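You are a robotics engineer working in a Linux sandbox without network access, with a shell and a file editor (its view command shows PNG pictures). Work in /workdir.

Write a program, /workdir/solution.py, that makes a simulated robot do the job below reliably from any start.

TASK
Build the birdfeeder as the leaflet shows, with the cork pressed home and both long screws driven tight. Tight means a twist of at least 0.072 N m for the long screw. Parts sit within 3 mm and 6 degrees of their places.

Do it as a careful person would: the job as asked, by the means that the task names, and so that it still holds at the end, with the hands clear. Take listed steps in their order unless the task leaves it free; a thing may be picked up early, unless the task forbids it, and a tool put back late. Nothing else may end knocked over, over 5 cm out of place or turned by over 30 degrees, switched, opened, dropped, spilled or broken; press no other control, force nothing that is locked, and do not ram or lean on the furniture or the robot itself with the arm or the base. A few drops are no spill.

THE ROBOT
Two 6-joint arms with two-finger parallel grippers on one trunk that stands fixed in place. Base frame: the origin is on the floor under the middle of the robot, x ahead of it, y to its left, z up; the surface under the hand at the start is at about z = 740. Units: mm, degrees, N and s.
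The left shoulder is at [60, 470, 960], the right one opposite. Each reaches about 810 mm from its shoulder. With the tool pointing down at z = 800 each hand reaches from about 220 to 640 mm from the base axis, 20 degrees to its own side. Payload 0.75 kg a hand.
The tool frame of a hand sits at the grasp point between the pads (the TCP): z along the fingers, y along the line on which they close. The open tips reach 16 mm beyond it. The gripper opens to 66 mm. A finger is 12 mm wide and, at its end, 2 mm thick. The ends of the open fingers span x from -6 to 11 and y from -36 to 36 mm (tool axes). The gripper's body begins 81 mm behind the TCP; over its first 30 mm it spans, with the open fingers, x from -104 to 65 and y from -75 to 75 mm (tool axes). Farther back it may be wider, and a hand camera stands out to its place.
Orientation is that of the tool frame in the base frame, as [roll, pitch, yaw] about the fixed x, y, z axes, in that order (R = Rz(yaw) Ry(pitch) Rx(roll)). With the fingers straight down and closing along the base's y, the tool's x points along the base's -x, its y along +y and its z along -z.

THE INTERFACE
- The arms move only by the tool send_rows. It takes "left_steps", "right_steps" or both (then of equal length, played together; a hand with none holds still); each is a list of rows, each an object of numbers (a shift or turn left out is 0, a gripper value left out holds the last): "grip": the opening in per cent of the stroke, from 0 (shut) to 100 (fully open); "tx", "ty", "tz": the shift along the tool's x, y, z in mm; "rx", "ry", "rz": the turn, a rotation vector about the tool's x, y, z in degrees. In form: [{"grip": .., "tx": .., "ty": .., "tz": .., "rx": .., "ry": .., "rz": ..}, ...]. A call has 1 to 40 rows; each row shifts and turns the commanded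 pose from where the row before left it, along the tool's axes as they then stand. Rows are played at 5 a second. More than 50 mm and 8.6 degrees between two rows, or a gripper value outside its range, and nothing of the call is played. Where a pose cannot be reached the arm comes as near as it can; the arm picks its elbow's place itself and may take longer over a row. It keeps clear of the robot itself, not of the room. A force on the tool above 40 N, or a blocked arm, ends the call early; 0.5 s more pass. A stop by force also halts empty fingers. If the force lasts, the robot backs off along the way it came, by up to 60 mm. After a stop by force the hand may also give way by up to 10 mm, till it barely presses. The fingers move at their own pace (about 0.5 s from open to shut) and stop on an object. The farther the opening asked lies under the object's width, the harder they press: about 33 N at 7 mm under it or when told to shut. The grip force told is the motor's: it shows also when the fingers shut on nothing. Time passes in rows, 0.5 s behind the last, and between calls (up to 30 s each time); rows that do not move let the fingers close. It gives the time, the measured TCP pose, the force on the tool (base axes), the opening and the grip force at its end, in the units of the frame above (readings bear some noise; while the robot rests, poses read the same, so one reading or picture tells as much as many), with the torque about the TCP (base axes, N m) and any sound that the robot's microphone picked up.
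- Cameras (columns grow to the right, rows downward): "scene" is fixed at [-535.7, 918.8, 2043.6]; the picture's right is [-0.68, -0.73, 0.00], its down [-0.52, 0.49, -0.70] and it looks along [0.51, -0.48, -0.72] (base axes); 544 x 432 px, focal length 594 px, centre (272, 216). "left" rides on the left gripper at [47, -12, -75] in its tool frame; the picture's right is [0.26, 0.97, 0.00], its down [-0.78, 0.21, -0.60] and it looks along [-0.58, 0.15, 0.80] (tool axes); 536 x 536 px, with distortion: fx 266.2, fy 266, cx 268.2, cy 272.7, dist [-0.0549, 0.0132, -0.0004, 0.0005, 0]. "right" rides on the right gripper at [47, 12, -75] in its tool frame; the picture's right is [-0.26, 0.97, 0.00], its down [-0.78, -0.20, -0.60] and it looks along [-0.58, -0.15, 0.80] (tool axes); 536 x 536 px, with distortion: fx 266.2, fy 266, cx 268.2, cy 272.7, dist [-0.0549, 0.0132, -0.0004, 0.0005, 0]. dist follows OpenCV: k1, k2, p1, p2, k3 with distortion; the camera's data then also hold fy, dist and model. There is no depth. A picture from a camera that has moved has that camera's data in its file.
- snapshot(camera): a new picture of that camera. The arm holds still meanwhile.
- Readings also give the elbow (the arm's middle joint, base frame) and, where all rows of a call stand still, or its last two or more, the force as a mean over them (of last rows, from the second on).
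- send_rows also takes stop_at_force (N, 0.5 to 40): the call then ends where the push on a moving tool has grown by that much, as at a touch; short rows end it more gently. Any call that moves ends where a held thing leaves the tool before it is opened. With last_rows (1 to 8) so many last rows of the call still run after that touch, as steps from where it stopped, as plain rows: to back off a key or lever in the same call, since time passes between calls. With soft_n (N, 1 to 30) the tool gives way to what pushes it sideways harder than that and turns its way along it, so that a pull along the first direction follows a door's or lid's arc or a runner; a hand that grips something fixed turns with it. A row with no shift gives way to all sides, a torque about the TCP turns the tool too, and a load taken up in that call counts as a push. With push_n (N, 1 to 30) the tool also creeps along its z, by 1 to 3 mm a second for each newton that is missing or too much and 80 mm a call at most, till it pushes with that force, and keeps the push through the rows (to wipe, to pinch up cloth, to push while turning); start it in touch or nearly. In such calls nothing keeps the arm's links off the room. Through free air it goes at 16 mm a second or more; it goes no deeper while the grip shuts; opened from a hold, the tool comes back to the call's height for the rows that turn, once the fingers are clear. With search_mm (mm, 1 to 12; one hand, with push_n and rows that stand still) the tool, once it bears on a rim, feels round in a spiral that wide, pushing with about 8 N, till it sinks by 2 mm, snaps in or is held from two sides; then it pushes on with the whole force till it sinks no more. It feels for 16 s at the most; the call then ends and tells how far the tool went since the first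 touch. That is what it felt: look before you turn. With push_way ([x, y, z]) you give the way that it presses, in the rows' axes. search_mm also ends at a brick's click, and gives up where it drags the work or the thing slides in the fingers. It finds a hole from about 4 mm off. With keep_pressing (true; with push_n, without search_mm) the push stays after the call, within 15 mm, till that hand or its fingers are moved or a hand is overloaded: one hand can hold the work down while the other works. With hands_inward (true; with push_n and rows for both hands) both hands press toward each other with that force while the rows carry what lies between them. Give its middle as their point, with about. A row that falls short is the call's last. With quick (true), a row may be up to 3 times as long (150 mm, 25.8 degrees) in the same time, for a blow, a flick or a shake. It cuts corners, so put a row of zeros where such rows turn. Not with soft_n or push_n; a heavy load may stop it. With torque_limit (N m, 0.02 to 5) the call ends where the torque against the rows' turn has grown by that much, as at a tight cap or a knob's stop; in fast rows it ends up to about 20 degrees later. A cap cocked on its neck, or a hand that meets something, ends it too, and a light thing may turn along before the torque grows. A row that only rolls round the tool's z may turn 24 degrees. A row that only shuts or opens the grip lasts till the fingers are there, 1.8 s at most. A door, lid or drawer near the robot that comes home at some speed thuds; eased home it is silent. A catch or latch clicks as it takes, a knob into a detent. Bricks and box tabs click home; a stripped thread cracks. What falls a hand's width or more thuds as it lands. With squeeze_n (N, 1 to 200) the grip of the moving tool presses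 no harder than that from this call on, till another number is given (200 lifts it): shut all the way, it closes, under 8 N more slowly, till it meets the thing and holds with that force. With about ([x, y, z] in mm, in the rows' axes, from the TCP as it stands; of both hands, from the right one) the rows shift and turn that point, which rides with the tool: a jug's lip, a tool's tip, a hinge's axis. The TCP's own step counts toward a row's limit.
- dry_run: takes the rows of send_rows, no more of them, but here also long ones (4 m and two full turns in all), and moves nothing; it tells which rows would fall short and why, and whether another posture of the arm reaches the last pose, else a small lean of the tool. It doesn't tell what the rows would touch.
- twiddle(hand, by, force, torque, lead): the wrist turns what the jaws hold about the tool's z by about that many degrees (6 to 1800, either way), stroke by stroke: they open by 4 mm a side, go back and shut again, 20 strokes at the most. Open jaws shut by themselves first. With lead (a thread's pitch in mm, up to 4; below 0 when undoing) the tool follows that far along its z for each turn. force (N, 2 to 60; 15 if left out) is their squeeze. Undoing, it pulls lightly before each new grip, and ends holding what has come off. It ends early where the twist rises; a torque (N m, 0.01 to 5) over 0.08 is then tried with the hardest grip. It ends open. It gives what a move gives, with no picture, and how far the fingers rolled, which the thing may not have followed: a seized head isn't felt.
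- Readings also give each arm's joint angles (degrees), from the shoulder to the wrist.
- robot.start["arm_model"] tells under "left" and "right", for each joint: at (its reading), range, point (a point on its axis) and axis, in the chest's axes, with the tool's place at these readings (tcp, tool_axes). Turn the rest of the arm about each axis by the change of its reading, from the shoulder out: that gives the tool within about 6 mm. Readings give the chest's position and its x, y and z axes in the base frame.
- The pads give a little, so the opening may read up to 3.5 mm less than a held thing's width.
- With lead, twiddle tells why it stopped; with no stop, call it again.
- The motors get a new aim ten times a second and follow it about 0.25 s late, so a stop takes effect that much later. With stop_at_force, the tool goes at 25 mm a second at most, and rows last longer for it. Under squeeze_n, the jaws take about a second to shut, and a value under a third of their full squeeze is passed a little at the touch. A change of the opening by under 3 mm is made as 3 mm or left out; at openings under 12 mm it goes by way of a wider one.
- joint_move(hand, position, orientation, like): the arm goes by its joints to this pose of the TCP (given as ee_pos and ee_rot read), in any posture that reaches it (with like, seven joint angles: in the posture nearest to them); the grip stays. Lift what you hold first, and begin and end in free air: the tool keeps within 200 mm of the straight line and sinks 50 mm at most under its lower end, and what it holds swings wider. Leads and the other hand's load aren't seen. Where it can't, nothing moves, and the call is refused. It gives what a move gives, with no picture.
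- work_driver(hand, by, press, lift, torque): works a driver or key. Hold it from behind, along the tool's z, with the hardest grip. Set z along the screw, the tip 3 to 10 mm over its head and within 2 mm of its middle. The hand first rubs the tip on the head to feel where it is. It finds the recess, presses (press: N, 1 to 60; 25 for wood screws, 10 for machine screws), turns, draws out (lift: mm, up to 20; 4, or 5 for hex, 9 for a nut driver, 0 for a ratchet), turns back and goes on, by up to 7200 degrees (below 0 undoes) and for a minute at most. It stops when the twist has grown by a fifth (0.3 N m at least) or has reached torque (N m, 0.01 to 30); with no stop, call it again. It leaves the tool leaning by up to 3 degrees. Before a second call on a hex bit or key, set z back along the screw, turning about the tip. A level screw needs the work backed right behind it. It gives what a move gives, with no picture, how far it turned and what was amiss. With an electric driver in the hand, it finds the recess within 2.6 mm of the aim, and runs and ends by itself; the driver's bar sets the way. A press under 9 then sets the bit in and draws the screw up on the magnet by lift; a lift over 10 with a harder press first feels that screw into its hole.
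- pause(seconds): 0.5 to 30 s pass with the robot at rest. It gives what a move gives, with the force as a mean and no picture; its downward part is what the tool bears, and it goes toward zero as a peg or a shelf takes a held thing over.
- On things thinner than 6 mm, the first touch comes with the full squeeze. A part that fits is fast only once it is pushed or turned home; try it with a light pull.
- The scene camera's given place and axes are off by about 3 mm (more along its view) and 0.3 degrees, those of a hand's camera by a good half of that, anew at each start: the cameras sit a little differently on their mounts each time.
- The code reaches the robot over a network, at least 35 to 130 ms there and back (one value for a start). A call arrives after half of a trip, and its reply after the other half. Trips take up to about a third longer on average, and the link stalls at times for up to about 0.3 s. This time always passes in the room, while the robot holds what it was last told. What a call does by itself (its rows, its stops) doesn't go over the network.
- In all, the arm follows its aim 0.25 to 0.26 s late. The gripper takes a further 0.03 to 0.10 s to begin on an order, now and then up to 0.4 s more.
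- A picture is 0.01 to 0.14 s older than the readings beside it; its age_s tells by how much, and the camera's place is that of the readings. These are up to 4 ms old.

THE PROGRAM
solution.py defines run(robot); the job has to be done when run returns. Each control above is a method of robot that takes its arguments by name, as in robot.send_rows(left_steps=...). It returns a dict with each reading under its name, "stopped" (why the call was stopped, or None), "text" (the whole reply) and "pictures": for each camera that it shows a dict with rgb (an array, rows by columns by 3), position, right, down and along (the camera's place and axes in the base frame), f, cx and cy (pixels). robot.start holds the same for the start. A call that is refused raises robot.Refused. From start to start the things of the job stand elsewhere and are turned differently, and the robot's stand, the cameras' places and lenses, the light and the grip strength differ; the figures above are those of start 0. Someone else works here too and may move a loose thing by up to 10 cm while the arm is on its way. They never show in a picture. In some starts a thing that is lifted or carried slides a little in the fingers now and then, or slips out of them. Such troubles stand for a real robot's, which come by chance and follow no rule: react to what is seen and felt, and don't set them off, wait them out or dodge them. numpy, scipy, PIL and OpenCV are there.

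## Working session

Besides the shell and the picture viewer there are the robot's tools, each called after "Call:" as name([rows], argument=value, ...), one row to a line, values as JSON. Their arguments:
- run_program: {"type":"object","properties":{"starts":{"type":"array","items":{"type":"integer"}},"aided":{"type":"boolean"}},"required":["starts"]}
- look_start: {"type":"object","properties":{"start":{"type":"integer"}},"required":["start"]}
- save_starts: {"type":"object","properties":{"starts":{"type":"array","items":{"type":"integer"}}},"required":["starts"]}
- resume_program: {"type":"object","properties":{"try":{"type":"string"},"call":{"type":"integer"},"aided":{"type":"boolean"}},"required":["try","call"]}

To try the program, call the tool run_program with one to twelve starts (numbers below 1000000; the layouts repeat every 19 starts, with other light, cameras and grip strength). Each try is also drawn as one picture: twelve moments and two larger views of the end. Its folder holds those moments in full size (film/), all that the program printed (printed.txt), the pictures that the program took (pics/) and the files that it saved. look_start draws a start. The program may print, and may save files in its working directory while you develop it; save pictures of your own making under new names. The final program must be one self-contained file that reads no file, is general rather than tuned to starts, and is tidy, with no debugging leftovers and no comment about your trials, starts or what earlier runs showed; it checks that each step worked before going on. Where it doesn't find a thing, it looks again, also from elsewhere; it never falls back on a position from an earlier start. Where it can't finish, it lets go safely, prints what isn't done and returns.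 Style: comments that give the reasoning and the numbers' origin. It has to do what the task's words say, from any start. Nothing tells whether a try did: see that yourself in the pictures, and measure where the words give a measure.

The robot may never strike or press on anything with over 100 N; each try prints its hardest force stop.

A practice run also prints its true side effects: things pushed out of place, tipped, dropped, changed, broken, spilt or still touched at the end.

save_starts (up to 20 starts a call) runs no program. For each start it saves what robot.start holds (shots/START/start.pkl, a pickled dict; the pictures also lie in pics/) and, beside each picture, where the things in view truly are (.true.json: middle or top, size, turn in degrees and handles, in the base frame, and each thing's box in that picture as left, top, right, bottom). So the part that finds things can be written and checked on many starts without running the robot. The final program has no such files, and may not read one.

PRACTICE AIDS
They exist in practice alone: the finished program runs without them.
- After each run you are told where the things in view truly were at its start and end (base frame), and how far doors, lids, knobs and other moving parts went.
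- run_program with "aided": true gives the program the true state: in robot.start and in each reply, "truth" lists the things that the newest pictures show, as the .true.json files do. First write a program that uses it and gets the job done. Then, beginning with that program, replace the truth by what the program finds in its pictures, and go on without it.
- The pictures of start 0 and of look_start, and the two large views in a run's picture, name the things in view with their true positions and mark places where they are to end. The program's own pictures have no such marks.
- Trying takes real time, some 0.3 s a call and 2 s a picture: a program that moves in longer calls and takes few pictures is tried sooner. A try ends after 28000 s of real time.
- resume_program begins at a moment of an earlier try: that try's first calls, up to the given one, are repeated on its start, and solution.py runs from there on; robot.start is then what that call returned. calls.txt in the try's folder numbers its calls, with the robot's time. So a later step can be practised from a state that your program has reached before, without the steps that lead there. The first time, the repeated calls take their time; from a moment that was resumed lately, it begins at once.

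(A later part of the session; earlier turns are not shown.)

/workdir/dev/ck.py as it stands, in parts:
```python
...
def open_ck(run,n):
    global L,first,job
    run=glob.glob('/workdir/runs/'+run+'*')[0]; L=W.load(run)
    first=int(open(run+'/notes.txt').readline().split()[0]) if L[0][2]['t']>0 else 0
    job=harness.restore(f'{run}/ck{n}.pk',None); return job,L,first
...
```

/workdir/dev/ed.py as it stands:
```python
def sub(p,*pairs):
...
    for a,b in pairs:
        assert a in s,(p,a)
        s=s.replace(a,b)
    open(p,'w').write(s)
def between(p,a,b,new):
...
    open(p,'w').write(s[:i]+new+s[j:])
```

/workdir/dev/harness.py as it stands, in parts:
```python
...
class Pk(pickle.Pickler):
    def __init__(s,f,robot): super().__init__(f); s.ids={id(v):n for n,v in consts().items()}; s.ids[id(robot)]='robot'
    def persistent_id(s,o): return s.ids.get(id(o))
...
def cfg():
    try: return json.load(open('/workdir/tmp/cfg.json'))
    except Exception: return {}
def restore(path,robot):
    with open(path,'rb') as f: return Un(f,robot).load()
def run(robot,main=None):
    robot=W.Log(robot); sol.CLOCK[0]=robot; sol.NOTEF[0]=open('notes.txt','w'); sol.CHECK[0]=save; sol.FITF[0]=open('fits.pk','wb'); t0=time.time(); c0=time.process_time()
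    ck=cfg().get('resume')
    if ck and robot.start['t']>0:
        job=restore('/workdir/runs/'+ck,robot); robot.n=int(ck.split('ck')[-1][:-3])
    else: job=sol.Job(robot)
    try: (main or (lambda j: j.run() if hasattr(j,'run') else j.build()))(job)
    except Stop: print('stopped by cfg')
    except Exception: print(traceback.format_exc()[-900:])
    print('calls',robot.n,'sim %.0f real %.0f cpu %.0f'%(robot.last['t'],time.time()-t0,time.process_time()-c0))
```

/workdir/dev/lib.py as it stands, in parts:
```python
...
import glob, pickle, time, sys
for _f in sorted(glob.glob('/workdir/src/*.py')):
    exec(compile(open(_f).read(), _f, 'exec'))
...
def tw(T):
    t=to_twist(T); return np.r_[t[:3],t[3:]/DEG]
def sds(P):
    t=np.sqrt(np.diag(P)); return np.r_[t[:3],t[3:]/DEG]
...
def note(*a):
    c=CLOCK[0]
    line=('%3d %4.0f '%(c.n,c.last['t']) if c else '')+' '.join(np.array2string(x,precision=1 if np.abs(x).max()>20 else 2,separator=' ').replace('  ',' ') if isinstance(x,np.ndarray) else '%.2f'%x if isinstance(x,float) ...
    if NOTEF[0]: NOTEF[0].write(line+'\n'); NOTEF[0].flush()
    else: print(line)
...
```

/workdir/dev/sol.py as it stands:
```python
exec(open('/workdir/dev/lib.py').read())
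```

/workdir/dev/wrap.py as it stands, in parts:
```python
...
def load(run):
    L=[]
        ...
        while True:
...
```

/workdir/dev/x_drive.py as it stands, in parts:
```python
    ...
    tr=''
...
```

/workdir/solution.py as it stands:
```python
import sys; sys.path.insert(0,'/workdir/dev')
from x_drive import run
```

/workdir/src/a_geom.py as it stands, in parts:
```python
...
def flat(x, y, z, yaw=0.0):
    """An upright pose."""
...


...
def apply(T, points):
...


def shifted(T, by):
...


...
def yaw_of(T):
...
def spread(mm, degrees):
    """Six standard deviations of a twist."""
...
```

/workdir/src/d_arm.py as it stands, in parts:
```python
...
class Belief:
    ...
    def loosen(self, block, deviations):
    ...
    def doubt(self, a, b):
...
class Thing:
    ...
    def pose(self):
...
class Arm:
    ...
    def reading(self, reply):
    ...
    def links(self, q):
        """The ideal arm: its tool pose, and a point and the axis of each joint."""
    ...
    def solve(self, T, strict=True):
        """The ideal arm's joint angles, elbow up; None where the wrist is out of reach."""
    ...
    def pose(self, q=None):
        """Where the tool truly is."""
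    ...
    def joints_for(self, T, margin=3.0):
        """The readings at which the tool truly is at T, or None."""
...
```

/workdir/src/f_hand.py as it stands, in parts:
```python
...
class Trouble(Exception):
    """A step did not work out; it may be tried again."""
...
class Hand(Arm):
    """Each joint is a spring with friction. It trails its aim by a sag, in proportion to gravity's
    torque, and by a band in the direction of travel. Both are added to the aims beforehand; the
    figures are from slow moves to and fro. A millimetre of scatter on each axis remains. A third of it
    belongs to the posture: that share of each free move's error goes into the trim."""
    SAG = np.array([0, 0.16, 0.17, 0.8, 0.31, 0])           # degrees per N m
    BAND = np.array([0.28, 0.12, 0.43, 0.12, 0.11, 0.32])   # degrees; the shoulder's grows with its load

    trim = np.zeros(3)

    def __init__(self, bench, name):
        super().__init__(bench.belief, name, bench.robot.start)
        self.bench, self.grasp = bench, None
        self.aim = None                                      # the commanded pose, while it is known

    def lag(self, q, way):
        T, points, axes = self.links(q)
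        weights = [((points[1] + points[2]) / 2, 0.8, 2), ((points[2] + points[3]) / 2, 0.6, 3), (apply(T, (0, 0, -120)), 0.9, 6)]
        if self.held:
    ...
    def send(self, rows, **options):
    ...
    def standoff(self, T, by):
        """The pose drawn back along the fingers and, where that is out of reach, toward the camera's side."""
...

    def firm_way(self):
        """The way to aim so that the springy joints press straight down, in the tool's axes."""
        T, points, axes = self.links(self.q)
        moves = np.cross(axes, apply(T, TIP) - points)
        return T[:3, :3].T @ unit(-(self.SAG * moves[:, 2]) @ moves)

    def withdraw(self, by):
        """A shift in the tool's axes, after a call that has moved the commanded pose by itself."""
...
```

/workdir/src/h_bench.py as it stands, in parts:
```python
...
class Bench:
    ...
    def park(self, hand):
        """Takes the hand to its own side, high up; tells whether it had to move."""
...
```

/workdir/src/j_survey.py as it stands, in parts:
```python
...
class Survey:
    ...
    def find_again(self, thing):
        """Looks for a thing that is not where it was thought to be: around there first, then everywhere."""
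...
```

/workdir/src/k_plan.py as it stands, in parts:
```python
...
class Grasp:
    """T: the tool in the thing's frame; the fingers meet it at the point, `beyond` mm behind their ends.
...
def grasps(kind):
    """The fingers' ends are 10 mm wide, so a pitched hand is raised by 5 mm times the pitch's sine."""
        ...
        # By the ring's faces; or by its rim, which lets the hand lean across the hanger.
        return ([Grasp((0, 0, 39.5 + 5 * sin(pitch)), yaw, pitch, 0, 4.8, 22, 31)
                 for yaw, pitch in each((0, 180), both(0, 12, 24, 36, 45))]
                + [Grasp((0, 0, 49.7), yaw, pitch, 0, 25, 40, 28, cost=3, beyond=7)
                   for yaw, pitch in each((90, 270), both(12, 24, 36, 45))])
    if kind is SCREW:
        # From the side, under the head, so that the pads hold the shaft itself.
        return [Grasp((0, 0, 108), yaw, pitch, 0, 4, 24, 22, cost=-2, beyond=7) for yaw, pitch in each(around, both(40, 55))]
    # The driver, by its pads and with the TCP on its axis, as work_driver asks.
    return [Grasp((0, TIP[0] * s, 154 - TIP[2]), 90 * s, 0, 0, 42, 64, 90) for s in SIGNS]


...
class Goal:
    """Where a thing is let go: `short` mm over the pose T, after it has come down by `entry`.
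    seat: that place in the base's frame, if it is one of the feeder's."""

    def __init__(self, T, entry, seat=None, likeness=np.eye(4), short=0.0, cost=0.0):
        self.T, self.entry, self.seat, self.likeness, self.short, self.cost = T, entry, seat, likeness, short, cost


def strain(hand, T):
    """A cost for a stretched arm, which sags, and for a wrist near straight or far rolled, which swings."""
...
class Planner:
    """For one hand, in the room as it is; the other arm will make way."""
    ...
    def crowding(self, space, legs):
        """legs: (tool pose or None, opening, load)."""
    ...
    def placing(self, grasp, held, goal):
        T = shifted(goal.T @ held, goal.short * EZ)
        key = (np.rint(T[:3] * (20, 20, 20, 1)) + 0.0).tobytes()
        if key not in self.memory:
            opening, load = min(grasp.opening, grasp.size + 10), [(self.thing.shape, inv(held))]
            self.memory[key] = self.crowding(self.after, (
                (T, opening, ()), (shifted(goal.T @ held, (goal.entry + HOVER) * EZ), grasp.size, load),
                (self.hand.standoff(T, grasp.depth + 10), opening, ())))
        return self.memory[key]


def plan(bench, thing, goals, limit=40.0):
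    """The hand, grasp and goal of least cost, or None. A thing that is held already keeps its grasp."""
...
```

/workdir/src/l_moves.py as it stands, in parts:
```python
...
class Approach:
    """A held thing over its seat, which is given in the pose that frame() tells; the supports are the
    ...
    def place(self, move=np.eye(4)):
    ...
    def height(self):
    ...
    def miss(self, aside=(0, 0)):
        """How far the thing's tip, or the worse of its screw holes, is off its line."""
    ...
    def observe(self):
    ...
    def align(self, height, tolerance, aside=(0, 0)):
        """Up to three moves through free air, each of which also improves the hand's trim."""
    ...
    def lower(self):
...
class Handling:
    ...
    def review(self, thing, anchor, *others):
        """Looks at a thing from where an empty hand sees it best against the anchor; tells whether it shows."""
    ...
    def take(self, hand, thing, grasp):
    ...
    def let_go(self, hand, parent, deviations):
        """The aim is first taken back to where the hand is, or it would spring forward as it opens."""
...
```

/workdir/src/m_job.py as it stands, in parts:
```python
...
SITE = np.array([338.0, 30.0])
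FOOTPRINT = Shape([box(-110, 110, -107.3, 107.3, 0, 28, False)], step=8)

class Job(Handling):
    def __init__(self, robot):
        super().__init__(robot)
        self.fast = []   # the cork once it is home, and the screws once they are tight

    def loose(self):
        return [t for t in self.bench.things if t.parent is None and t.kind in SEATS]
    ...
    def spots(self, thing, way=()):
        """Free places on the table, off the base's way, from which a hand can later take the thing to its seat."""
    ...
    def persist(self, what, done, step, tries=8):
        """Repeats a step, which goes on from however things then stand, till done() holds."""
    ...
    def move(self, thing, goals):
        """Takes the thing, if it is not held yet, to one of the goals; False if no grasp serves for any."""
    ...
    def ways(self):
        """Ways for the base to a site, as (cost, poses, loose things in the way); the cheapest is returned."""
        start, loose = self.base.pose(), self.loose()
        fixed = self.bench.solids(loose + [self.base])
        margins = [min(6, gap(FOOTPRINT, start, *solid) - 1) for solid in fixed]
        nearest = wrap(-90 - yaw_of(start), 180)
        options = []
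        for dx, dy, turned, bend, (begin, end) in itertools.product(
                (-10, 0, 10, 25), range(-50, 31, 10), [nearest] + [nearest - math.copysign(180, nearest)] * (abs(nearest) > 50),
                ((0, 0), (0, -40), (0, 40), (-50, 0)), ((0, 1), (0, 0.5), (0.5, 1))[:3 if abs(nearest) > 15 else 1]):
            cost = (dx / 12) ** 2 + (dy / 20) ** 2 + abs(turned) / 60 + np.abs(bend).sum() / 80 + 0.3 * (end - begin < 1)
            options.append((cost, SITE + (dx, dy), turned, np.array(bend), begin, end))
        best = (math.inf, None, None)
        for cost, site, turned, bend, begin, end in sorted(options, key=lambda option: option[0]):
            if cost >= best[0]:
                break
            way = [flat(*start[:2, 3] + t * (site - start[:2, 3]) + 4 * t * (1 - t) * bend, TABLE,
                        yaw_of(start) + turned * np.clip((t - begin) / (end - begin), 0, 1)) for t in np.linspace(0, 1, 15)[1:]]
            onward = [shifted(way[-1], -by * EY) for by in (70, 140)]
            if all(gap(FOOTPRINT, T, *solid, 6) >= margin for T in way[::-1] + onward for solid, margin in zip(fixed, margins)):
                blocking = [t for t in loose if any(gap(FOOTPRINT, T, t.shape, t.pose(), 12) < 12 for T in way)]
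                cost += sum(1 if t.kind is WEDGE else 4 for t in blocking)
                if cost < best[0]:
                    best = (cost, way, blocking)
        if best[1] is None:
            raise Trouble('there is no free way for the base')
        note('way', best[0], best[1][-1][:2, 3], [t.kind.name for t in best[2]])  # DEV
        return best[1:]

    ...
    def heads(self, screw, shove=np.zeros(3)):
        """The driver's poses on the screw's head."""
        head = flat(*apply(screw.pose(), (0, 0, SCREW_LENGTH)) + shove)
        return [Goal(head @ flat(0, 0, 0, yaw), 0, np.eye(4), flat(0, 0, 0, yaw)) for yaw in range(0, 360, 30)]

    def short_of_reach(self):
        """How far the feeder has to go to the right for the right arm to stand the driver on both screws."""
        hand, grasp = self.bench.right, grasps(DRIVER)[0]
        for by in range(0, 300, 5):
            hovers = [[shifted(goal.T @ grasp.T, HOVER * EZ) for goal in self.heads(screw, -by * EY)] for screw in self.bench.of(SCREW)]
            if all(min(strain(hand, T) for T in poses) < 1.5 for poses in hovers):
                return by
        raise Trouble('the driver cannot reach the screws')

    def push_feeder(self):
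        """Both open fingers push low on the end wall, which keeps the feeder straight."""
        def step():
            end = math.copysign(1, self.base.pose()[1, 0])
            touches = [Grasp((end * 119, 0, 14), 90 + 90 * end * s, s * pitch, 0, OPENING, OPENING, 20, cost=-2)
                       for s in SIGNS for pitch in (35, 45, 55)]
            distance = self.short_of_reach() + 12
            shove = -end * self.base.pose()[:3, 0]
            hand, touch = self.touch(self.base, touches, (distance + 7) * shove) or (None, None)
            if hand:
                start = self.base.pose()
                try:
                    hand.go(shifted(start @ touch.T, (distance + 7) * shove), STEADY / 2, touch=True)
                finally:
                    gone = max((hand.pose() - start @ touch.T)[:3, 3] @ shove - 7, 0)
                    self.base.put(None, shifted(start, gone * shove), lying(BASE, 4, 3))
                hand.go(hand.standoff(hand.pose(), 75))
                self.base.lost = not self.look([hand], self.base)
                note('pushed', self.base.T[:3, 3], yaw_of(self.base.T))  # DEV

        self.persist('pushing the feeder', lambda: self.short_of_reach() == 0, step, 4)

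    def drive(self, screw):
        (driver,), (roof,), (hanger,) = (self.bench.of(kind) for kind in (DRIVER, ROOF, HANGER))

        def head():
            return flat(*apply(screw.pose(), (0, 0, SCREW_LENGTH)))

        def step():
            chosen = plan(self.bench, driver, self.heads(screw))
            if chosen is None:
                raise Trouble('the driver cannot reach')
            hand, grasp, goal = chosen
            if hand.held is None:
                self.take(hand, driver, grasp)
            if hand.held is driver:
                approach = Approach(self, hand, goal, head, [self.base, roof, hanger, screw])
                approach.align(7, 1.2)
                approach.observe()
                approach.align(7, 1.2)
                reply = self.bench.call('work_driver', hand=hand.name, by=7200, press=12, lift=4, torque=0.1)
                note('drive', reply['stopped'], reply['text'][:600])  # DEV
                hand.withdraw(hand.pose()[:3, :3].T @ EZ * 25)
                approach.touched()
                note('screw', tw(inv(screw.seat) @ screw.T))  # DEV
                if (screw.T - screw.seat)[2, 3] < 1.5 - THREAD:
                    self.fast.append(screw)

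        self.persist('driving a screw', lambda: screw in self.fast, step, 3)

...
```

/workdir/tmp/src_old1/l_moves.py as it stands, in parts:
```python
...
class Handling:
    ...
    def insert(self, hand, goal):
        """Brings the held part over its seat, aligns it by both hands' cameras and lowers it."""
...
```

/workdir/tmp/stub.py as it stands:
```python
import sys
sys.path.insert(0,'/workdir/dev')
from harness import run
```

```bash
cd /workdir; cat dev/lib.py dev/ed.py; cp tmp/stub.py solution.py; python - <<'E'
exec(open('dev/ed.py').read())
sub('f_hand',('''    def firm_way(self):
        """The way to aim so that the springy joints press straight down, in the tool's axes."""
        T, points, axes = self.links(self.q)
        moves = np.cross(axes, apply(T, TIP) - points)''','''    def firm_way(self, point=TIP):
        """The way to aim so that the springy joints press the point straight down; both in the tool's axes."""
        T, points, axes = self.links(self.q)
        moves = np.cross(axes, apply(T, point) - points)'''),
('''    trim = np.zeros(3)

    def __init__''','''    def __init__'''),
('''        self.aim = None                                      # the commanded pose, while it is known
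''','''        self.aim, self.trim = None, np.zeros(3)              # the commanded pose, while it is known
'''))
between('m_job','    def drive(self, screw):',None,'''    def run_driver(self, approach):
        """The driver runs while its bit is pressed on, at some 250 degrees a second, till its clutch slips.
        The wrist then bears the screw's twist; tells whether that is enough."""
        hand = approach.hand
        way = hand.firm_way(hand.held.T[:3, 3])
        try:
            for _ in range(10):
                reply = hand.send([{}] * 10, push_n=8, push_way=way.tolist())
                note('drive', reply['stopped'], reply[hand.name + '_wrist_torque'], reply[hand.name + '_force'], tw(inv(approach.place()) @ hand.held.pose()))  # DEV
                if reply['stopped'] or approach.miss() > 6:
                    return False
                if reply[hand.name + '_wrist_torque'][2] > TIGHT + WRIST_FRICTION and approach.height() < -4:
                    return True
            return False
        finally:
            hand.withdraw(-35 * way)

    def drive(self, screw):
        (driver,), (roof,), (hanger,) = (self.bench.of(kind) for kind in (DRIVER, ROOF, HANGER))

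        def head():
            return flat(*apply(screw.pose(), (0, 0, SCREW_LENGTH)))

        def step():
            if driver.lost:
                self.survey.find_again(driver)
            chosen = plan(self.bench, driver, self.heads(screw))
            if chosen is None:
                raise Trouble('the driver cannot reach')
            hand, grasp, goal = chosen
            if hand.held is None:
                self.take(hand, driver, grasp)
            if hand.held is driver:
                approach = Approach(self, hand, goal, head, [self.base, roof, hanger, screw])
                approach.align(5, 1.2)
                approach.observe()
                approach.align(4, 1.0)
                approach.go(-3)
                if self.run_driver(approach):
                    self.fast.append(screw)
                else:
                    self.belief.loosen(screw.block, spread((0.5, 0.5, 2), (0.1, 0.1, 0.1)))

        self.persist('driving a screw', lambda: screw in self.fast, step, 5)

    def put_driver_back(self):
        (driver,), (block,) = self.bench.of(DRIVER), self.bench.of(DRIVER_BLOCK)

        def step():
            hand = driver.parent
            Approach(self, hand, Goal(block.pose() @ self.holster, DRIVER.entry, self.holster), block.pose, [block]).lower()
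            self.let_go(hand, block, spread(0.6, 0.5))

        self.persist('putting the driver back', lambda: driver.parent not in self.bench.hands, step, 4)

    def drive_screws(self):
        self.push_feeder()
        for screw in self.bench.of(SCREW):
            self.belief.loosen(screw.block, spread((0.1, 0.1, 0.5), (0.3, 0.3, 0.1)))
            self.review(screw, *self.bench.of(HANGER), *self.bench.of(ROOF))
            note('head', tw(inv(screw.seat) @ screw.T), sds(self.belief.doubt(self.base, screw)))  # DEV
        self.holster = self.bench.of(DRIVER)[0].T
        for screw in sorted(self.bench.of(SCREW), key=lambda screw: screw.pose()[1, 3]):
            self.drive(screw)
        self.put_driver_back()

    def take_stock(self):
        self.survey.take_stock()
        self.base = self.survey.base

    def clear_hands(self):
        """Whatever is still held goes back to its block or onto a free place of the table."""
        for hand in self.bench.hands:
            thing = hand.held
            try:
                if thing and thing.kind is DRIVER:
                    self.put_driver_back()
                elif thing:
                    self.persist(f'setting the {thing.kind.name} down', lambda: hand.held is None,
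                                 lambda: self.move(thing, self.spots(thing)), 3)
                self.bench.park(hand)
            except Trouble as trouble:
                print(f'Not clear: {trouble}')

    def run(self):
        steps = [('finding the kit', self.take_stock), ('placing the base', self.bring_base)]
        for kind in SEATS:
            steps.append((f'fitting the {kind.name}', functools.partial(self.fit_all, kind)))
            if kind is CORK:
                steps.append(('pressing the cork', self.press_cork))
        steps.append(('driving the screws', self.drive_screws))
        steps = steps[getattr(self, 'stage', 0):]  # DEV
        try:
            while steps:
                steps[0][1]()
                steps.pop(0)
                self.stage = getattr(self, 'stage', 0) + 1  # DEV
        except Trouble as trouble:
            print(f'Stopped: {trouble}. Not done: ' + ', '.join(name for name, _ in steps) + '.')
        self.clear_hands()
        if not steps:
            print('The birdfeeder is built.')


def run(robot):
    Job(robot).run()
''')
sub('m_job',('''FOOTPRINT = Shape''','''TIGHT = 0.072            # N m, as the task asks
WRIST_FRICTION = 0.12    # N m; with nothing to resist, the wrist's twist reads up to 0.08
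FOOTPRINT = Shape'''),
('''        self.fast = []   # the cork once it is home, and the screws once they are tight
''','''        self.fast = []        # the cork once it is home, and the screws once they are tight
        self.holster = None   # the driver's pose in its block
'''))
E
cat > dev/build.py <<'E'
"concatenates src/ into one file without the DEV lines"
import glob, re, sys
text=''.join(open(f).read() for f in sorted(glob.glob('/workdir/src/*.py')))
text='\n'.join(l for l in text.split('\n') if not l.rstrip().endswith('# DEV'))
text=re.sub(r'\n{4,}','\n\n\n',text).rstrip()+'\n'
text=re.sub(r'([^\n#])\n(# -{20})',r'\1\n\n\n\2',text) if False else text
open(sys.argv[1] if len(sys.argv)>1 else '/workdir/tmp/built.py','w').write(text)
compile(text,'solution.py','exec'); print(len(text.split('\n')),'lines')
E
python dev/build.py
python - <<'E'
import sys; sys.path.insert(0,'/workdir/dev')
import harness, sol, pickle
from sol import *
job=harness.restore('/workdir/runs/022_start20/ck490.pk',None)
print([ (t.kind.name,t.seat is not None,t.lost) for t in job.bench.things], job.fast, vars(job).keys(), vars(job.bench.right).keys())
print(job.bench.of(DRIVER)[0].T, job.home)
E
```

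```text
import os
os.environ.setdefault('OMP_NUM_THREADS','1'); os.environ.setdefault('OPENBLAS_NUM_THREADS','1')
import glob, pickle, time, sys
for _f in sorted(glob.glob('/workdir/src/*.py')):
    exec(compile(open(_f).read(), _f, 'exec'))
np.set_printoptions(precision=2, suppress=True, linewidth=170)
cv2.setNumThreads(1)
def overlay(view, items, scale=2, rot=True, label=''):
    "items: (shape, T in camera frame, screens, colour)"
    im=np.clip(view.image,0,255).astype(np.uint8)[:,:,::-1]
    im=cv2.resize(im,None,fx=scale,fy=scale,interpolation=cv2.INTER_CUBIC)
    for shape,T,screens,col in items:
        rows=view.visible(shape,T,screens)
        if len(rows):
            for u,v in (view.lens.project(apply(T,rows[:,:3]))+.5)*scale-.5:
                im[min(int(round(v)),im.shape[0]-1),min(int(round(u)),im.shape[1]-1)]=col
    if rot: im=im[::-1,::-1].copy()
    cv2.putText(im,label,(3,14),0,0.5,(0,255,255),1)
    return im
def sheet(ims,cols,out):
    ims=list(ims)
    H=max(i.shape[0] for i in ims);W=max(i.shape[1] for i in ims)
    ims=[cv2.copyMakeBorder(i,0,H-i.shape[0],0,W-i.shape[1],0) for i in ims]
    while len(ims)%cols: ims.append(ims[0]*0)
    cv2.imwrite(out,np.vstack([np.hstack(ims[i:i+cols]) for i in range(0,len(ims),cols)]))
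def tw(T):
    t=to_twist(T); return np.r_[t[:3],t[3:]/DEG]
def sds(P):
    t=np.sqrt(np.diag(P)); return np.r_[t[:3],t[3:]/DEG]
def scatter(sets,label='',W=300,H=240):
    im=np.full((H,W,3),255,np.uint8); X=np.concatenate([s[0] for s in sets]); Y=np.concatenate([s[1] for s in sets])
    x0,x1,y0,y1=X.min(),X.max()+1e-6,Y.min(),Y.max()+1e-6
    for x,y,c in sets:
        for a,b in zip(x,y): cv2.circle(im,(int(5+(a-x0)/(x1-x0)*(W-10)),int(H-5-(b-y0)/(y1-y0)*(H-25))),2,c,-1)
    cv2.putText(im,'%s x%.2f..%.2f y%.2f..%.2f'%(label,x0,x1,y0,y1),(2,12),0,.4,(0,0,0)); cv2.rectangle(im,(0,0),(W-1,H-1),(150,150,150)); return im

NOTEF=[None]; CLOCK=[None]
def note(*a):
    c=CLOCK[0]
    line=('%3d %4.0f '%(c.n,c.last['t']) if c else '')+' '.join(np.array2string(x,precision=1 if np.abs(x).max()>20 else 2,separator=' ').replace('  ',' ') if isinstance(x,np.ndarray) else '%.2f'%x if isinstance(x,float) else str(x) for x in a)
    if NOTEF[0]: NOTEF[0].write(line+'\n'); NOTEF[0].flush()
    else: print(line)
DOWN_T=pose(axes=DOWN)
CHECK=[None]
def checkpoint(job,what):
    if CHECK[0]: CHECK[0](job,what)
FITF=[None]
def record(back,*a):
    if FITF[0]: pickle.dump((CLOCK[0].n-back,)+a,FITF[0]); FITF[0].flush()
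def sub(p,*pairs):
    p='/workdir/src/'+p+('' if p.endswith('.py') else '.py'); s=open(p).read()
    for a,b in pairs:
        assert a in s,(p,a)
        s=s.replace(a,b)
    open(p,'w').write(s)
def between(p,a,b,new):
    p='/workdir/src/'+p+('' if p.endswith('.py') else '.py'); s=open(p).read(); i=s.index(a); j=s.index(b,i) if b else len(s)
    open(p,'w').write(s[:i]+new+s[j:])
2463 lines
[('base', False, False), ('leaflet', False, False), ('roof', True, False), ('driver', False, False), ('driver block', False, False), ('hand driver', False, False), ('screw block', False, False), ('screw', True, False), ('screw', True, False), ('perch rack', False, False), ('gable', True, False), ('gable', True, False), ('wedge', True, False), ('pane rack', False, False), ('pane', True, False), ('pane', True, False), ('perch', True, False), ('perch', True, False), ('cork', True, False), ('hanger', True, False)] [<sol.Thing object at 0x7fa9cbed6d00>] dict_keys(['bench', 'survey', 'belief', 'base', 'fast', 'home']) dict_keys(['belief', 'name', 'side', 'shoulder', 'error', 'block', 'held', 'shapes', 'q', 'width', 'mount', 'lens', 'bench', 'grasp', 'aim', 'trim'])
[[ 1.   0.   0.  41.5]
 [ 0.   1.   0.   0. ]
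 [ 0.   0.   1.   6. ]
 [ 0.   0.   0.   1. ]] [[ 1.   0.   0.  41.5]
 [ 0.   1.   0.   0. ]
 [ 0.   0.   1.   6. ]
 [ 0.   0.   0.   1. ]]
```

```bash
cd /workdir; python - <<'E'
s=open('dev/harness.py').read()
s=s.replace("robot.n=int(ck.split('ck')[-1][:-3])\n","robot.n=int(ck.split('ck')[-1][:-3])\n        if 'stage' in cfg(): job.stage=cfg()['stage']\n")
s=s.replace("time.process_time()-c0))","time.process_time()-c0),'MB',__import__('resource').getrusage(0).ru_maxrss//1024)")
open('dev/harness.py','w').write(s)
E
echo '{"resume":"021_start20/ck490.pk","troubles":4,"stage":11}' > tmp/cfg.json; cat solution.py
```

```text
import sys
sys.path.insert(0,'/workdir/dev')
from harness import run
```

Call:
resume_program(try="021_start20", call=490, aided=true)

```text
start 20: the program ran to its end; ended at 1254 s after 31 calls; force stops 0; side effects: feeder tools power is still touched; picture: runs/024_start20/film.png
truly, at the start (base frame, mm): feeder base middle [467.0, 62.0, 754.0], turned 90.0 degrees; seed wedge middle [246.0, 108.0, 756.0], turned -82.0 degrees; feeder gable middle [495.0, 433.0, 790.0], turned -121.0 degrees; clear pane middle [460.0, 265.0, 782.0], turned -90.0 degrees; feeder perch middle [261.0, 302.0, 746.0], turned -89.0 degrees; feeder gable middle [364.0, 489.0, 790.0], turned -107.0 degrees; clear pane middle [520.0, 265.0, 782.0], turned -90.0 degrees; feeder perch middle [390.0, 337.0, 746.0], turned -88.0 degrees; green feeder roof middle [312.0, -206.0, 761.0], turned -90.0 degrees; feeder hanger middle [444.0, -233.0, 771.0], turned -96.0 degrees; filler cork middle [489.0, -102.0, 752.0], turned 147.0 degrees; long screw middle [530.0, -160.0, 812.0], turned -90.0 degrees; long screw middle [530.0, -210.0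, 812.0], turned -90.0 degrees; electric cross screwdriver middle [529.0, -333.0, 899.0], turned -90.0 degrees; cross screwdriver middle [530.0, -416.0, 841.0], turned -90.0 degrees; leaflet middle [749.0, 279.0, 873.0], turned -100.0 degrees
truly, at the end (base frame, mm): feeder base middle [341.0, -123.0, 754.0], turned 90.0 degrees; feeder gable middle [341.0, -48.0, 806.0], turned -90.0 degrees; feeder perch middle [247.0, -123.0, 756.0], turned 90.0 degrees; feeder perch middle [436.0, -121.0, 756.0], turned 90.0 degrees; green feeder roof middle [341.0, -122.0, 853.0], turned -89.0 degrees; feeder hanger middle [342.0, -123.0, 905.0], turned -90.0 degrees; filler cork middle [341.0, -122.0, 874.0], turned -153.0 degrees; long screw middle [340.0, -48.0, 820.0], turned 35.0 degrees; electric cross screwdriver middle [348.0, -192.0, 1079.0], turned -89.0 degrees; way bar (green end pushed in: it drives in; red: o middle [343.0, -192.0, 1029.0], slid to 5.0 (shut -5.0, open 5.0); electric cross screwdriver shaft middle [348.0, -193.0, 975.0], turned to -2394.9 degrees (shut 0.0, open 360.0); cross screwdriver middle [530.0, -416.0, 841.0], turned -90.0 degrees; leaflet middle [749.0, 279.0, 873.0], turned -100.0 degrees
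truly, parts that move: way bar (green end pushed in: it drives in; red: o slides from -5 (shut) to 5 (open) mm: 5 at the start, 5 to 5 on the way, 5 at the end; electric cross screwdriver shaft turns from 0 (shut) to 360 (open) degrees: 0 at the start, -2394.9 to 0 on the way, -2394.9 at the end
driving a screw: the driver cannot reach
driving a screw: the driver cannot reach
driving a screw: the driver cannot reach
driving a screw: the driver cannot reach
stopped by cfg
calls 521 sim 1254 real 72 cpu 5 MB 121
```

```bash
cd /workdir; grep -v '  see\|settle' runs/024_*/notes.txt | cut -c1-190; cat > tmp/t2.py <<'E'
import sys; sys.path.insert(0,'/workdir/dev')
from ck import *
job,L,first=open_ck('024',521)
b=job.bench; h=b.right; d=b.of(DRIVER)[0]
print(tw(inv(h.grasp.T)@inv(d.T)), h.error[:6])
for s in b.of(SCREW):
    print(s.pose()[:3,3])
    for g in job.heads(s):
        T=shifted(g.T@inv(d.T),HOVER*EZ)
        pl=Planner(b,h,d)
        print(round(yaw_of(g.T)), np.linalg.norm(T[:3, 3] - WRIST * T[:3, 2] - h.shoulder).round(), strain(h,T), h.joints_for(T), pl.placing(h.grasp,inv(d.T),g))
E
python tmp/t2.py
```

```text
490 1183 watch left 20 [1.03 1.03 1.06]
490 1183 watch right 8 [1.15 1.3 1.34]
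492 1187 head [ 0.02 -0.05 -1.73 0.23 0.08 -0. ] [0.32 0.32 0.45 0.21 0.25 0.17]
492 1187 watch left 1 [7.25]
492 1187 watch right 36 [0.7 0.81 0.88]
493 1187 head [-0.01 -0.02 0.04 0.07 -0.02 0. ] [0.32 0.32 1.  0.28 0.26 0.17]
493 1187 ===== driving a screw
493 1187 plan driver right cost 2.30 grasp [ 0.  0. -90.] goal [ 343.9 -199.5 888.1] 90.00 0.00
499 1209 grip driver 41.60 [-1.32 -0.07 0.37 0.21 -0.22 0.02]
502 1219 watch left 7 [1.2 1.27 1.33]
505 1222   off [ 0.78 1.26 16.55 0.94 0.1  0.27] sd [0.61 0.32 0.22 0.13 0.22 0.44]
506 1226   go 5 [ 0.79 1.35 -0.7  0.12 -0.27 -0.35]
507 1228   go 5 [ 0.35 1.29 -1.01 0.24 -0.06 -0.06]
508 1230   go 5 [ 1.48 -0.89 -0.45 -0.07 -0.24 -0.05]
510 1230   off [ 1.67 -2.2  4.19 0.07 -0.2 -0.02] sd [0.46 0.25 0.22 0.1 0.17 0.33]
511 1234   go 4 [ 1.2 -1.07 0.39 -0.16 -0.23 0.01]
512 1235   go 4 [-0.42 1.31 -0.49 0.25 -0.06 0.01]
513 1237   go 4 [ 0.45 -0.09 -0.27 0.14 -0.15 -0.09]
514 1240   go -3 [-1.01 1.  -0.17 0.15 -0.05 -0.04]
515 1242 drive None [-0.11, 0.19, 0.0] [6.0, 5.6, 8.0] [-0.7  0.84 -5.77 -0.81 -0.99 0.03]
516 1245 drive None [-0.05, 0.1, -0.01] [5.1, 4.3, 7.9] [-0.97 0.84 -7.49 -1.12 -1.18 0.05]
517 1247 drive None [0.02, 0.01, 0.02] [4.9, 4.8, 10.0] [-1.01 1.03 -9.12 -1.33 -1.37 0.08]
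518 1250 heard click
518 1250 drive None [-0.12, -0.09, 0.42] [4.3, 5.2, 9.9] [ 0.27  2.08 -10.04 -1.6  -1.34  1.4 ]
519 1251 ===== driving a screw
519 1251 TROUBLE driving a screw the driver cannot reach
521 1254 ===== driving a screw
521 1254 TROUBLE driving a screw the driver cannot reach
521 1254 ===== driving a screw
521 1254 TROUBLE driving a screw the driver cannot reach
521 1254 ===== driving a screw
521 1254 TROUBLE driving a screw the driver cannot reach
521 1254 ===== driving a screw
[-0.28 -0.4  -9.58 -0.2   0.72  0.17] [ 0.37 -0.06 -0.34 -1.94 -0.33 -3.49]
[340.43 -49.53 754.21]
0 602.0 inf None inf
30 599.0 inf None inf
60 595.0 inf None inf
90 590.0 1.8008651377635587 [  56.6    34.76   36.41    1.15  109.14 -119.62] inf
120 587.0 1.5221268391304406 [  56.22   33.23   39.11    1.38  107.64 -149.92] inf
150 586.0 inf None inf
180 587.0 1.487253905813946 [ 55.1   33.04  39.44   2.15 107.35 149.24] inf
-150 590.0 1.7357308831849587 [ 54.67  34.4   37.04   2.49 108.61 118.92] inf
-120 594.0 inf None inf
-90 598.0 inf None inf
-60 601.0 inf None inf
-30 602.0 inf None inf
[ 342.98 -199.53  756.19]
0 508.0 0.0 [ 43.84   8.48  77.1    1.55  95.57 -42.15] 0.028588554140221267
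30 505.0 0.0 [ 44.27   7.65  78.22   1.28  95.02 -71.74] 0.022219658723552853
60 501.0 0.0 [  44.35    6.63   79.57    1.18   94.32 -101.66] 0.028588554140222763
90 497.0 0.0 [  44.06    5.7    80.78    1.28   93.66 -131.95] 0.028588554140227245
120 495.0 0.0 [  43.45    5.11   81.55    1.56   93.21 -162.54] 0.022219658723547114
150 494.0 0.0 [ 42.7    5.02  81.67   1.94  93.08 166.79] 0.028588554140227245
180 496.0 0.0 [ 42.02   5.45  81.12   2.32  93.32 136.12] 0.02858855414022874
-150 499.0 0.0 [ 41.61   6.29  80.02   2.58  93.86 105.72] 0.022219658723549904
-120 503.0 0.0 [41.56  7.3  78.68  2.67 94.56 75.68] 0.02858855414022575
-90 507.0 0.0 [41.87  8.23 77.45  2.55 95.23 45.99] 0.02858855414023123
-60 509.0 0.0 [42.47  8.82 76.65  2.28 95.69 16.56] 0.022219658723551482
-30 509.0 0.0 [ 43.18   8.91  76.53   1.91  95.82 -12.77] 0.028588554140224754
```

```bash
cd /workdir; grep 'see.*driver' runs/024_*/notes.txt | cut -c1-150; python - <<'E'
import sys; sys.path.insert(0,'/workdir/dev')
import wrap as W
L=W.load('runs/024_start20')
for i,(n,k,r) in enumerate(L):
    if 'right_ee_pos' in r:
        print(490+i,n,r['right_ee_pos'],r['right_grip_width'],[ (t['centre'],t.get('pivot')) for t in r['truth'] if 'electric' in t['name']])
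E
```

```text
495 1197   see r driver block  192 [ 0.38 -6.02 -0.47 0.02 -0.04 0.23]
495 1197   see r driver  84 [ 0.1  0.83 -0.13 -1.41 0.34 -0.16]
497 1201   see r driver block  229 [-0.09 0.07 -0.43 0.02 -0.03 -0.07]
497 1201   see r driver  87 [-0.17 -0.24 -0.52 -0.04 0.13 -0.09]
501 1214   see r driver MOVED 122 > 169 [ 1.15 1.36 -5.48 0.18 -0.51 -0.14]
505 1222   see rl driver MOVED 259 > 421 [-0.79 2.33 -4.62 0.75 0.24 0.24]
510 1230   see rl driver  390 [-0.02 -0.01 0.02 0.02 -0.  0.07]
490 start [328.8, -220.8, 945.3] 65.9 [([529.0, -333.0, 899.0], None), ([530.0, -333.0, 795.0], [530.0, -333.0, 746.0])]
491 send_rows [329.3, -220.3, 945.9] 65.9 [([529.0, -333.0, 899.0], None), ([530.0, -333.0, 795.0], [530.0, -333.0, 746.0])]
494 send_rows [521.0, -334.6, 1054.2] 65.9 [([529.0, -333.0, 899.0], None), ([530.0, -333.0, 795.0], [530.0, -333.0, 746.0])]
496 send_rows [518.9, -333.1, 998.2] 65.9 [([529.0, -333.0, 899.0], None), ([530.0, -333.0, 795.0], [530.0, -333.0, 746.0])]
498 send_rows [520.5, -332.7, 907.9] 65.9 [([529.0, -333.0, 899.0], None), ([530.0, -333.0, 795.0], [530.0, -333.0, 746.0])]
499 send_rows [520.7, -332.8, 908.1] 41.6 [([529.0, -332.0, 899.0], None), ([530.0, -332.0, 795.0], [530.0, -333.0, 746.0])]
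500 send_rows [521.4, -332.5, 983.7] 41.6 [([530.0, -332.0, 975.0], None), ([531.0, -332.0, 871.0], [531.0, -332.0, 822.0])]
502 send_rows [335.5, -196.4, 1065.8] 41.6 [([345.0, -196.0, 1057.0], None), ([343.0, -196.0, 953.0], [342.0, -196.0, 904.0])]
503 send_rows [335.9, -196.1, 1065.9] 41.6 [([345.0, -195.0, 1057.0], None), ([344.0, -196.0, 953.0], [343.0, -196.0, 904.0])]
506 send_rows [335.0, -196.7, 1053.5] 41.6 [([345.0, -196.0, 1045.0], None), ([344.0, -196.0, 941.0], [344.0, -195.0, 892.0])]
507 send_rows [335.4, -196.6, 1053.2] 41.6 [([345.0, -196.0, 1044.0], None), ([344.0, -196.0, 940.0], [344.0, -196.0, 891.0])]
508 send_rows [336.7, -196.0, 1053.7] 41.6 [([346.0, -195.0, 1045.0], None), ([346.0, -195.0, 941.0], [346.0, -195.0, 892.0])]
511 send_rows [336.7, -196.1, 1053.6] 41.6 [([346.0, -195.0, 1044.0], None), ([346.0, -195.0, 941.0], [346.0, -195.0, 891.0])]
512 send_rows [335.5, -197.2, 1052.8] 41.6 [([345.0, -197.0, 1044.0], None), ([345.0, -196.0, 940.0], [344.0, -196.0, 891.0])]
513 send_rows [336.6, -196.6, 1053.0] 41.6 [([346.0, -196.0, 1044.0], None), ([346.0, -196.0, 940.0], [345.0, -195.0, 891.0])]
514 send_rows [335.5, -197.8, 1046.1] 41.6 [([345.0, -197.0, 1037.0], None), ([344.0, -197.0, 933.0], [344.0, -197.0, 884.0])]
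515 send_rows [332.9, -200.2, 1043.3] 41.6 [([342.0, -199.0, 1035.0], None), ([343.0, -198.0, 931.0], [344.0, -197.0, 882.0])]
516 send_rows [332.0, -201.0, 1041.5] 41.6 [([342.0, -200.0, 1033.0], None), ([343.0, -198.0, 929.0], [344.0, -197.0, 880.0])]
517 send_rows [331.2, -201.6, 1039.8] 41.6 [([341.0, -200.0, 1031.0], None), ([343.0, -198.0, 927.0], [344.0, -197.0, 878.0])]
518 send_rows [329.4, -200.5, 1038.8] 41.6 [([339.0, -199.0, 1030.0], None), ([342.0, -198.0, 927.0], [344.0, -197.0, 878.0])]
519 send_rows [338.0, -193.6, 1058.6] 41.6 [([348.0, -193.0, 1050.0], None), ([348.0, -193.0, 946.0], [348.0, -193.0, 897.0])]
520 joint_move [337.7, -193.4, 1058.8] 41.6 [([347.0, -192.0, 1050.0], None), ([348.0, -193.0, 946.0], [348.0, -193.0, 897.0])]
521 send_rows [339.0, -192.8, 1088.1] 41.6 [([348.0, -192.0, 1079.0], None), ([348.0, -193.0, 975.0], [348.0, -193.0, 926.0])]
```

```bash
cd /workdir; cat > tmp/t2.py <<'E'
import sys; sys.path.insert(0,'/workdir/dev')
from ck import *
for ckn in (493,519):
    job,L,first=open_ck('024',ckn)
    b=job.bench; h=b.right; d=b.of(DRIVER)[0]; bl=b.of(DRIVER_BLOCK)[0]
    print(ckn,'block',bl.pose()[:3,3],'driver',d.pose()[:3,3], d.T[:3,3], h.error[12:18], h.error[18:24])
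    for n in (498,500,513):
        r=L[n-first][2]; q=h.solve(h.reading(r),strict=False); print(n,r['right_ee_pos'],h.pose(q)[:3,3])
print(grasps(DRIVER)[0].T)
E
python tmp/t2.py; grep -n "grip driver" runs/02[12]*/notes.txt; grep 'see.*driver' runs/022_*/notes.txt | head -6 | cut -c1-150
```

```text
493 block [ 527.25 -378.27  740.  ] driver [ 527.45 -336.77  758.  ] [41.5  0.  18. ] [-2.98 -1.11  1.7   0.    0.    0.  ] [ 0.9   0.65 -0.72 -0.    0.    0.  ]
498 [520.5, -332.7, 907.9] [ 520.41 -335.23  909.76]
500 [521.4, -332.5, 983.7] [ 521.3  -335.38  985.68]
513 [336.6, -196.6, 1053.0] [ 337.57 -198.73 1055.29]
519 block [ 531.98 -378.5   739.81] driver [ 345.26 -195.31  897.58] [  5.24  -0.2  163.65] [-4.32 -0.48  1.65 -0.    0.    0.  ] [ 0.89  0.72 -0.74 -0.    0.    0.  ]
498 [520.5, -332.7, 907.9] [ 519.16 -335.55  910.16]
500 [521.4, -332.5, 983.7] [ 519.98 -335.65  986.11]
513 [336.6, -196.6, 1053.0] [ 336.45 -198.66 1055.53]
[[ -0.   1.   0.   0.]
 [  1.   0.   0.  -7.]
 [  0.   0.  -1. 154.]
 [  0.   0.   0.   1.]]
runs/021_start20/notes.txt:32:497 1201 grip driver 41.60 [ 0.61 0.22 1.23 -0.13 0.02 0.03]
runs/022_start20/notes.txt:9:496 1199 grip driver 41.60 [ 0.16 0.18 1.63 -0.07 0.02 0.02]
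492 1188   see r driver block  152 [-0.71 1.25 -0.2  0.  -0.02 -0.22]
492 1188   see r driver MOVED 77 > 102 [ 1.42 -3.25 0.24 -0.19 -0.  0.17]
494 1191   see r driver block  166 [ 0.12 0.02 -0.27 0.  -0.03 0.01]
494 1191   see r driver  154 [ 0.24 -0.25 -0.08 -0.1 -0.02 0.07]
498 1205   see r driver  151 [-0.42 -0.28 0.01 -0.14 0.22 -0.01]
503 1222   see rl driver  342 [-0.05 0.21 0.88 0.05 0.03 -0.06]
```

```bash
cd /workdir; python - <<'E'
exec(open('dev/ed.py').read())
sub('k_plan',('''    # The driver, by its pads and with the TCP on its axis, as work_driver asks.
    return [Grasp((0, TIP[0] * s, 154 - TIP[2]), 90 * s, 0, 0, 42, 64, 90) for s in SIGNS]''',
'''    # The driver, from behind and by its pads.
    return [Grasp((0, 0, 138), 90 * s, 0, 0, 42, 64, 90) for s in SIGNS]'''),
('''    seat: that place in the base's frame, if it is one of the feeder's."""

    def __init__(self, T, entry, seat=None, likeness=np.eye(4), short=0.0, cost=0.0):
        self.T, self.entry, self.seat, self.likeness, self.short, self.cost = T, entry, seat, likeness, short, cost
''','''    seat: that place in the base's frame, if it is one of the feeder's. kept: a tool is not let go there."""

    def __init__(self, T, entry, seat=None, likeness=np.eye(4), short=0.0, cost=0.0, kept=False):
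        self.T, self.entry, self.seat, self.likeness, self.short = T, entry, seat, likeness, short
        self.cost, self.kept = cost, kept
'''),
('''            self.memory[key] = self.crowding(self.after, (
                (T, opening, ()), (shifted(goal.T @ held, (goal.entry + HOVER) * EZ), grasp.size, load),
                (self.hand.standoff(T, grasp.depth + 10), opening, ())))''',
'''            legs = [(T, opening, ()), (shifted(goal.T @ held, (goal.entry + HOVER) * EZ), grasp.size, load)]
            if not goal.kept:
                legs.append((self.hand.standoff(T, grasp.depth + 10), opening, ()))
            self.memory[key] = self.crowding(self.after, legs)'''))
sub('m_job',("flat(0, 0, 0, yaw)) for yaw in range(0, 360, 30)]","flat(0, 0, 0, yaw), kept=True) for yaw in range(0, 360, 30)]"),
('''    def short_of_reach(self):
        """How far the feeder has to go to the right for the right arm to stand the driver on both screws."""''',
'''    def short_of_reach(self, limit):
        """How far the feeder has to go to the right for the right arm to stand the driver on both screws
        within that limit of strain."""'''),
("for T in poses) < 1.5 for poses","for T in poses) < limit for poses"),
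("distance = self.short_of_reach() + 12","distance = self.short_of_reach(0.2)"),
("self.short_of_reach() == 0","self.short_of_reach(0.9) == 0"),
("for by in (70, 140)]","for by in (60, 120, 180)]"))
E
python - <<'E'
s=open('/workdir/dev/harness.py').read()
s=s.replace("        if 'stage' in cfg(): job.stage=cfg()['stage']\n","        if 'stage' in cfg(): job.stage=cfg()['stage']\n        exec(cfg().get('patch',''),vars(sol),{'job':job})\n")
open('/workdir/dev/harness.py','w').write(s)
import json
json.dump({"resume":"021_start20/ck490.pk","troubles":4,"stage":11,"patch":"job.bench.of(DRIVER)[0].T[2,3]=6"},open('/workdir/tmp/cfg.json','w'))
E
```

```text
(no output)
```

Call:
resume_program(try="021_start20", call=490, aided=true)

```text
start 20: the program ran to its end; ended at 1207 s after 12 calls; force stops 0; side effects: none; picture: runs/025_start20/film.png
truly, at the start (base frame, mm): feeder base middle [467.0, 62.0, 754.0], turned 90.0 degrees; seed wedge middle [246.0, 108.0, 756.0], turned -82.0 degrees; feeder gable middle [495.0, 433.0, 790.0], turned -121.0 degrees; clear pane middle [460.0, 265.0, 782.0], turned -90.0 degrees; feeder perch middle [261.0, 302.0, 746.0], turned -89.0 degrees; feeder gable middle [364.0, 489.0, 790.0], turned -107.0 degrees; clear pane middle [520.0, 265.0, 782.0], turned -90.0 degrees; feeder perch middle [390.0, 337.0, 746.0], turned -88.0 degrees; green feeder roof middle [312.0, -206.0, 761.0], turned -90.0 degrees; feeder hanger middle [444.0, -233.0, 771.0], turned -96.0 degrees; filler cork middle [489.0, -102.0, 752.0], turned 147.0 degrees; long screw middle [530.0, -160.0, 812.0], turned -90.0 degrees; long screw middle [530.0, -210.0, 812.0], turned -90.0 degrees; electric cross screwdriver middle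 [529.0, -333.0, 899.0], turned -90.0 degrees; cross screwdriver middle [530.0, -416.0, 841.0], turned -90.0 degrees; leaflet middle [749.0, 279.0, 873.0], turned -100.0 degrees
truly, at the end (base frame, mm): feeder base middle [342.0, -122.0, 754.0], turned 91.0 degrees; feeder gable middle [341.0, -46.0, 806.0], turned -89.0 degrees; feeder perch middle [248.0, -123.0, 756.0], turned 91.0 degrees; feeder gable middle [344.0, -196.0, 806.0], turned 91.0 degrees; feeder perch middle [437.0, -119.0, 756.0], turned 91.0 degrees; green feeder roof middle [342.0, -121.0, 853.0], turned -89.0 degrees; feeder hanger middle [343.0, -121.0, 905.0], turned -89.0 degrees; filler cork middle [342.0, -121.0, 874.0], turned -153.0 degrees; long screw middle [340.0, -47.0, 820.0], turned 36.0 degrees; cross screwdriver middle [530.0, -416.0, 841.0], turned -90.0 degrees; electric cross screwdriver middle [529.0, -333.0, 899.0], turned -90.0 degrees; way bar (green end pushed in: it drives in; red: o middle [524.0, -333.0, 848.0], slid to 5.0 (shut -5.0, open 5.0); electric cross screwdriver shaft middle [530.0, -333.0, 795.0], turned to 0.0 degrees (shut 0.0, open 360.0)
truly, parts that move: way bar (green end pushed in: it drives in; red: o slides from -5 (shut) to 5 (open) mm: 5 at the start, 5 to 5 on the way, 5 at the end; electric cross screwdriver shaft turns from 0 (shut) to 360 (open) degrees: 0 at the start, 0 to 0 on the way, 0 at the end
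Stopped: gave up on pushing the feeder. Not done: driving the screws.
calls 502 sim 1207 real 15 cpu 1 MB 115
```

```bash
cd /workdir; cat runs/025_*/notes.txt | cut -c1-190; cat runs/025_*/calls.txt | tail -14; grep -n "pushed\|touch" runs/02[01]_*/notes.txt
```

```text
490 1183 ===== pushing the feeder
490 1183 touch left 0.45 [ -54.1  -0. -171.7]
492 1185   see l base  591 [ 0.23 -0.09 -0.03 -0.01 0.02 0.03]
494 1188   see l base  0 [0. 0. 0. 0. 0. 0.]
494 1188 ===== pushing the feeder
494 1188 touch left -0.34 [ -54.1  -0. -171.7]
496 1190   see l base  0 [0. 0. 0. 0. 0. 0.]
496 1190 ===== pushing the feeder
496 1190 touch left -0.34 [ -54.1  -0. -171.7]
498 1192   see l base  0 [0. 0. 0. 0. 0. 0.]
498 1192 ===== pushing the feeder
498 1192 touch left -0.34 [ -54.1  -0. -171.7]
500 1194   see l base  0 [0. 0. 0. 0. 0. 0.]
489 1182.6 s send_rows
490 1182.7 s snapshot
491 1184.6 s send_rows
492 1184.7 s snapshot
493 1187.8 s send_rows
494 1187.9 s snapshot
495 1190.3 s send_rows
496 1190.4 s snapshot
497 1192.4 s send_rows
498 1192.5 s snapshot
499 1194.5 s send_rows
500 1194.6 s snapshot
501 1201.8 s send_rows
502 1206.6 s send_rows
runs/021_start20/notes.txt:2:475 1130 touch left 0.48 [ -54.1  -0. -171.7]
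runs/021_start20/notes.txt:8:486 1171 pushed [ 342.6 -124.8 739.9] 91.29
```

```bash
cd /workdir; cat dev/ov.py | head -30; python dev/ov.py 025 492,494,496 480 both; grep -n "see" runs/021_start20/notes.txt | head -4
```

```text
"python dev/ov.py RUN n1,n2 [zoom] [names] -> tmp/a.png: fitted edges over the pictures, cropped to the last thing fitted"
exec(open('/workdir/dev/sv.py').read())
run=glob.glob('/workdir/runs/'+sys.argv[1]+'*')[0]; L=load(run); F=[]
with open(run+'/fits.pk','rb') as f:
    while True:
        try: F.append(pickle.load(f))
        except EOFError: break
first=int(open(run+'/notes.txt').readline().split()[0]) if L[0][2]['t']>0 else 0
K={k.name:k for k in globals().values() if isinstance(k,Kind)}
size=int(sys.argv[3]) if len(sys.argv)>3 else 700
both=len(sys.argv)>4
from fake import Fake
b=Bench(Fake(globals(),0)); ims=[]
for n in map(int,sys.argv[2].split(',')):
    (nm,p),=unpack(L[n-first][2])['pictures'].items(); h=getattr(b,nm); h.lens=Lens(p)
    v=View(h,p,h.q,66); v.blocked[:]=0
    fits=[(K[k].shape,T if T is not None else E) for m,k,E,T in F if m==n]
    px=v.lens.project(apply(fits[-1][1],fits[-1][0].corners)) if fits else np.array([[0,0],[536,536.]])
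    c=(px.min(0)+px.max(0))/2; r=min(max(np.ptp(px,axis=0).max()/2+25,60),268); c=np.clip(c,r,536-r); sc=size/(2*r)
    M=np.array([[-sc,0,size/2+sc*c[0]],[0,-sc,size/2+sc*c[1]]])
    raw=cv2.warpAffine(np.asarray(p['rgb'])[:,:,::-1],M,(size,size),flags=cv2.INTER_CUBIC)
    g=np.percentile(raw,97); raw=(np.clip(raw/max(g,60),0,1)**.7*255).astype(np.uint8); im=raw.copy()
    for i,(sh,T) in enumerate(fits):
        rows=v.visible(sh,T,[f for j,f in enumerate(fits) if j!=i])
        for u,w in v.lens.project(apply(T,rows[:,:3]))@M[:,:2].T+M[:,2]:
            cv2.circle(im,(int(round(u)),int(round(w))),1,[(0,255,255),(255,255,0),(0,255,0),(255,0,255)][(len(fits)-1-i)%4],-1)
    cv2.putText(im,f'{n} {nm}',(3,16),0,.6,(0,255,255)); ims+=[raw,im] if both else [im]
sheet(ims,min(len(ims),max(1,1500//size)),'/workdir/tmp/a.png')
3:479 1148   see l base  577 [ 0.  -0.69 0.33 0.01 0.03 0.07]
4:481 1151   see l base MOVED 0 > 366 [-0.31 -0.53 -0.12 -0.01 0.08 0.25]
7:486 1171   see l base  559 [-3.53 -1.39 -0.01 -0.01 0.05 0.74]
11:488 1177   see r base  283 [ 0.25 0.37 -0.04 0.05 -0.01 -0.12]
```

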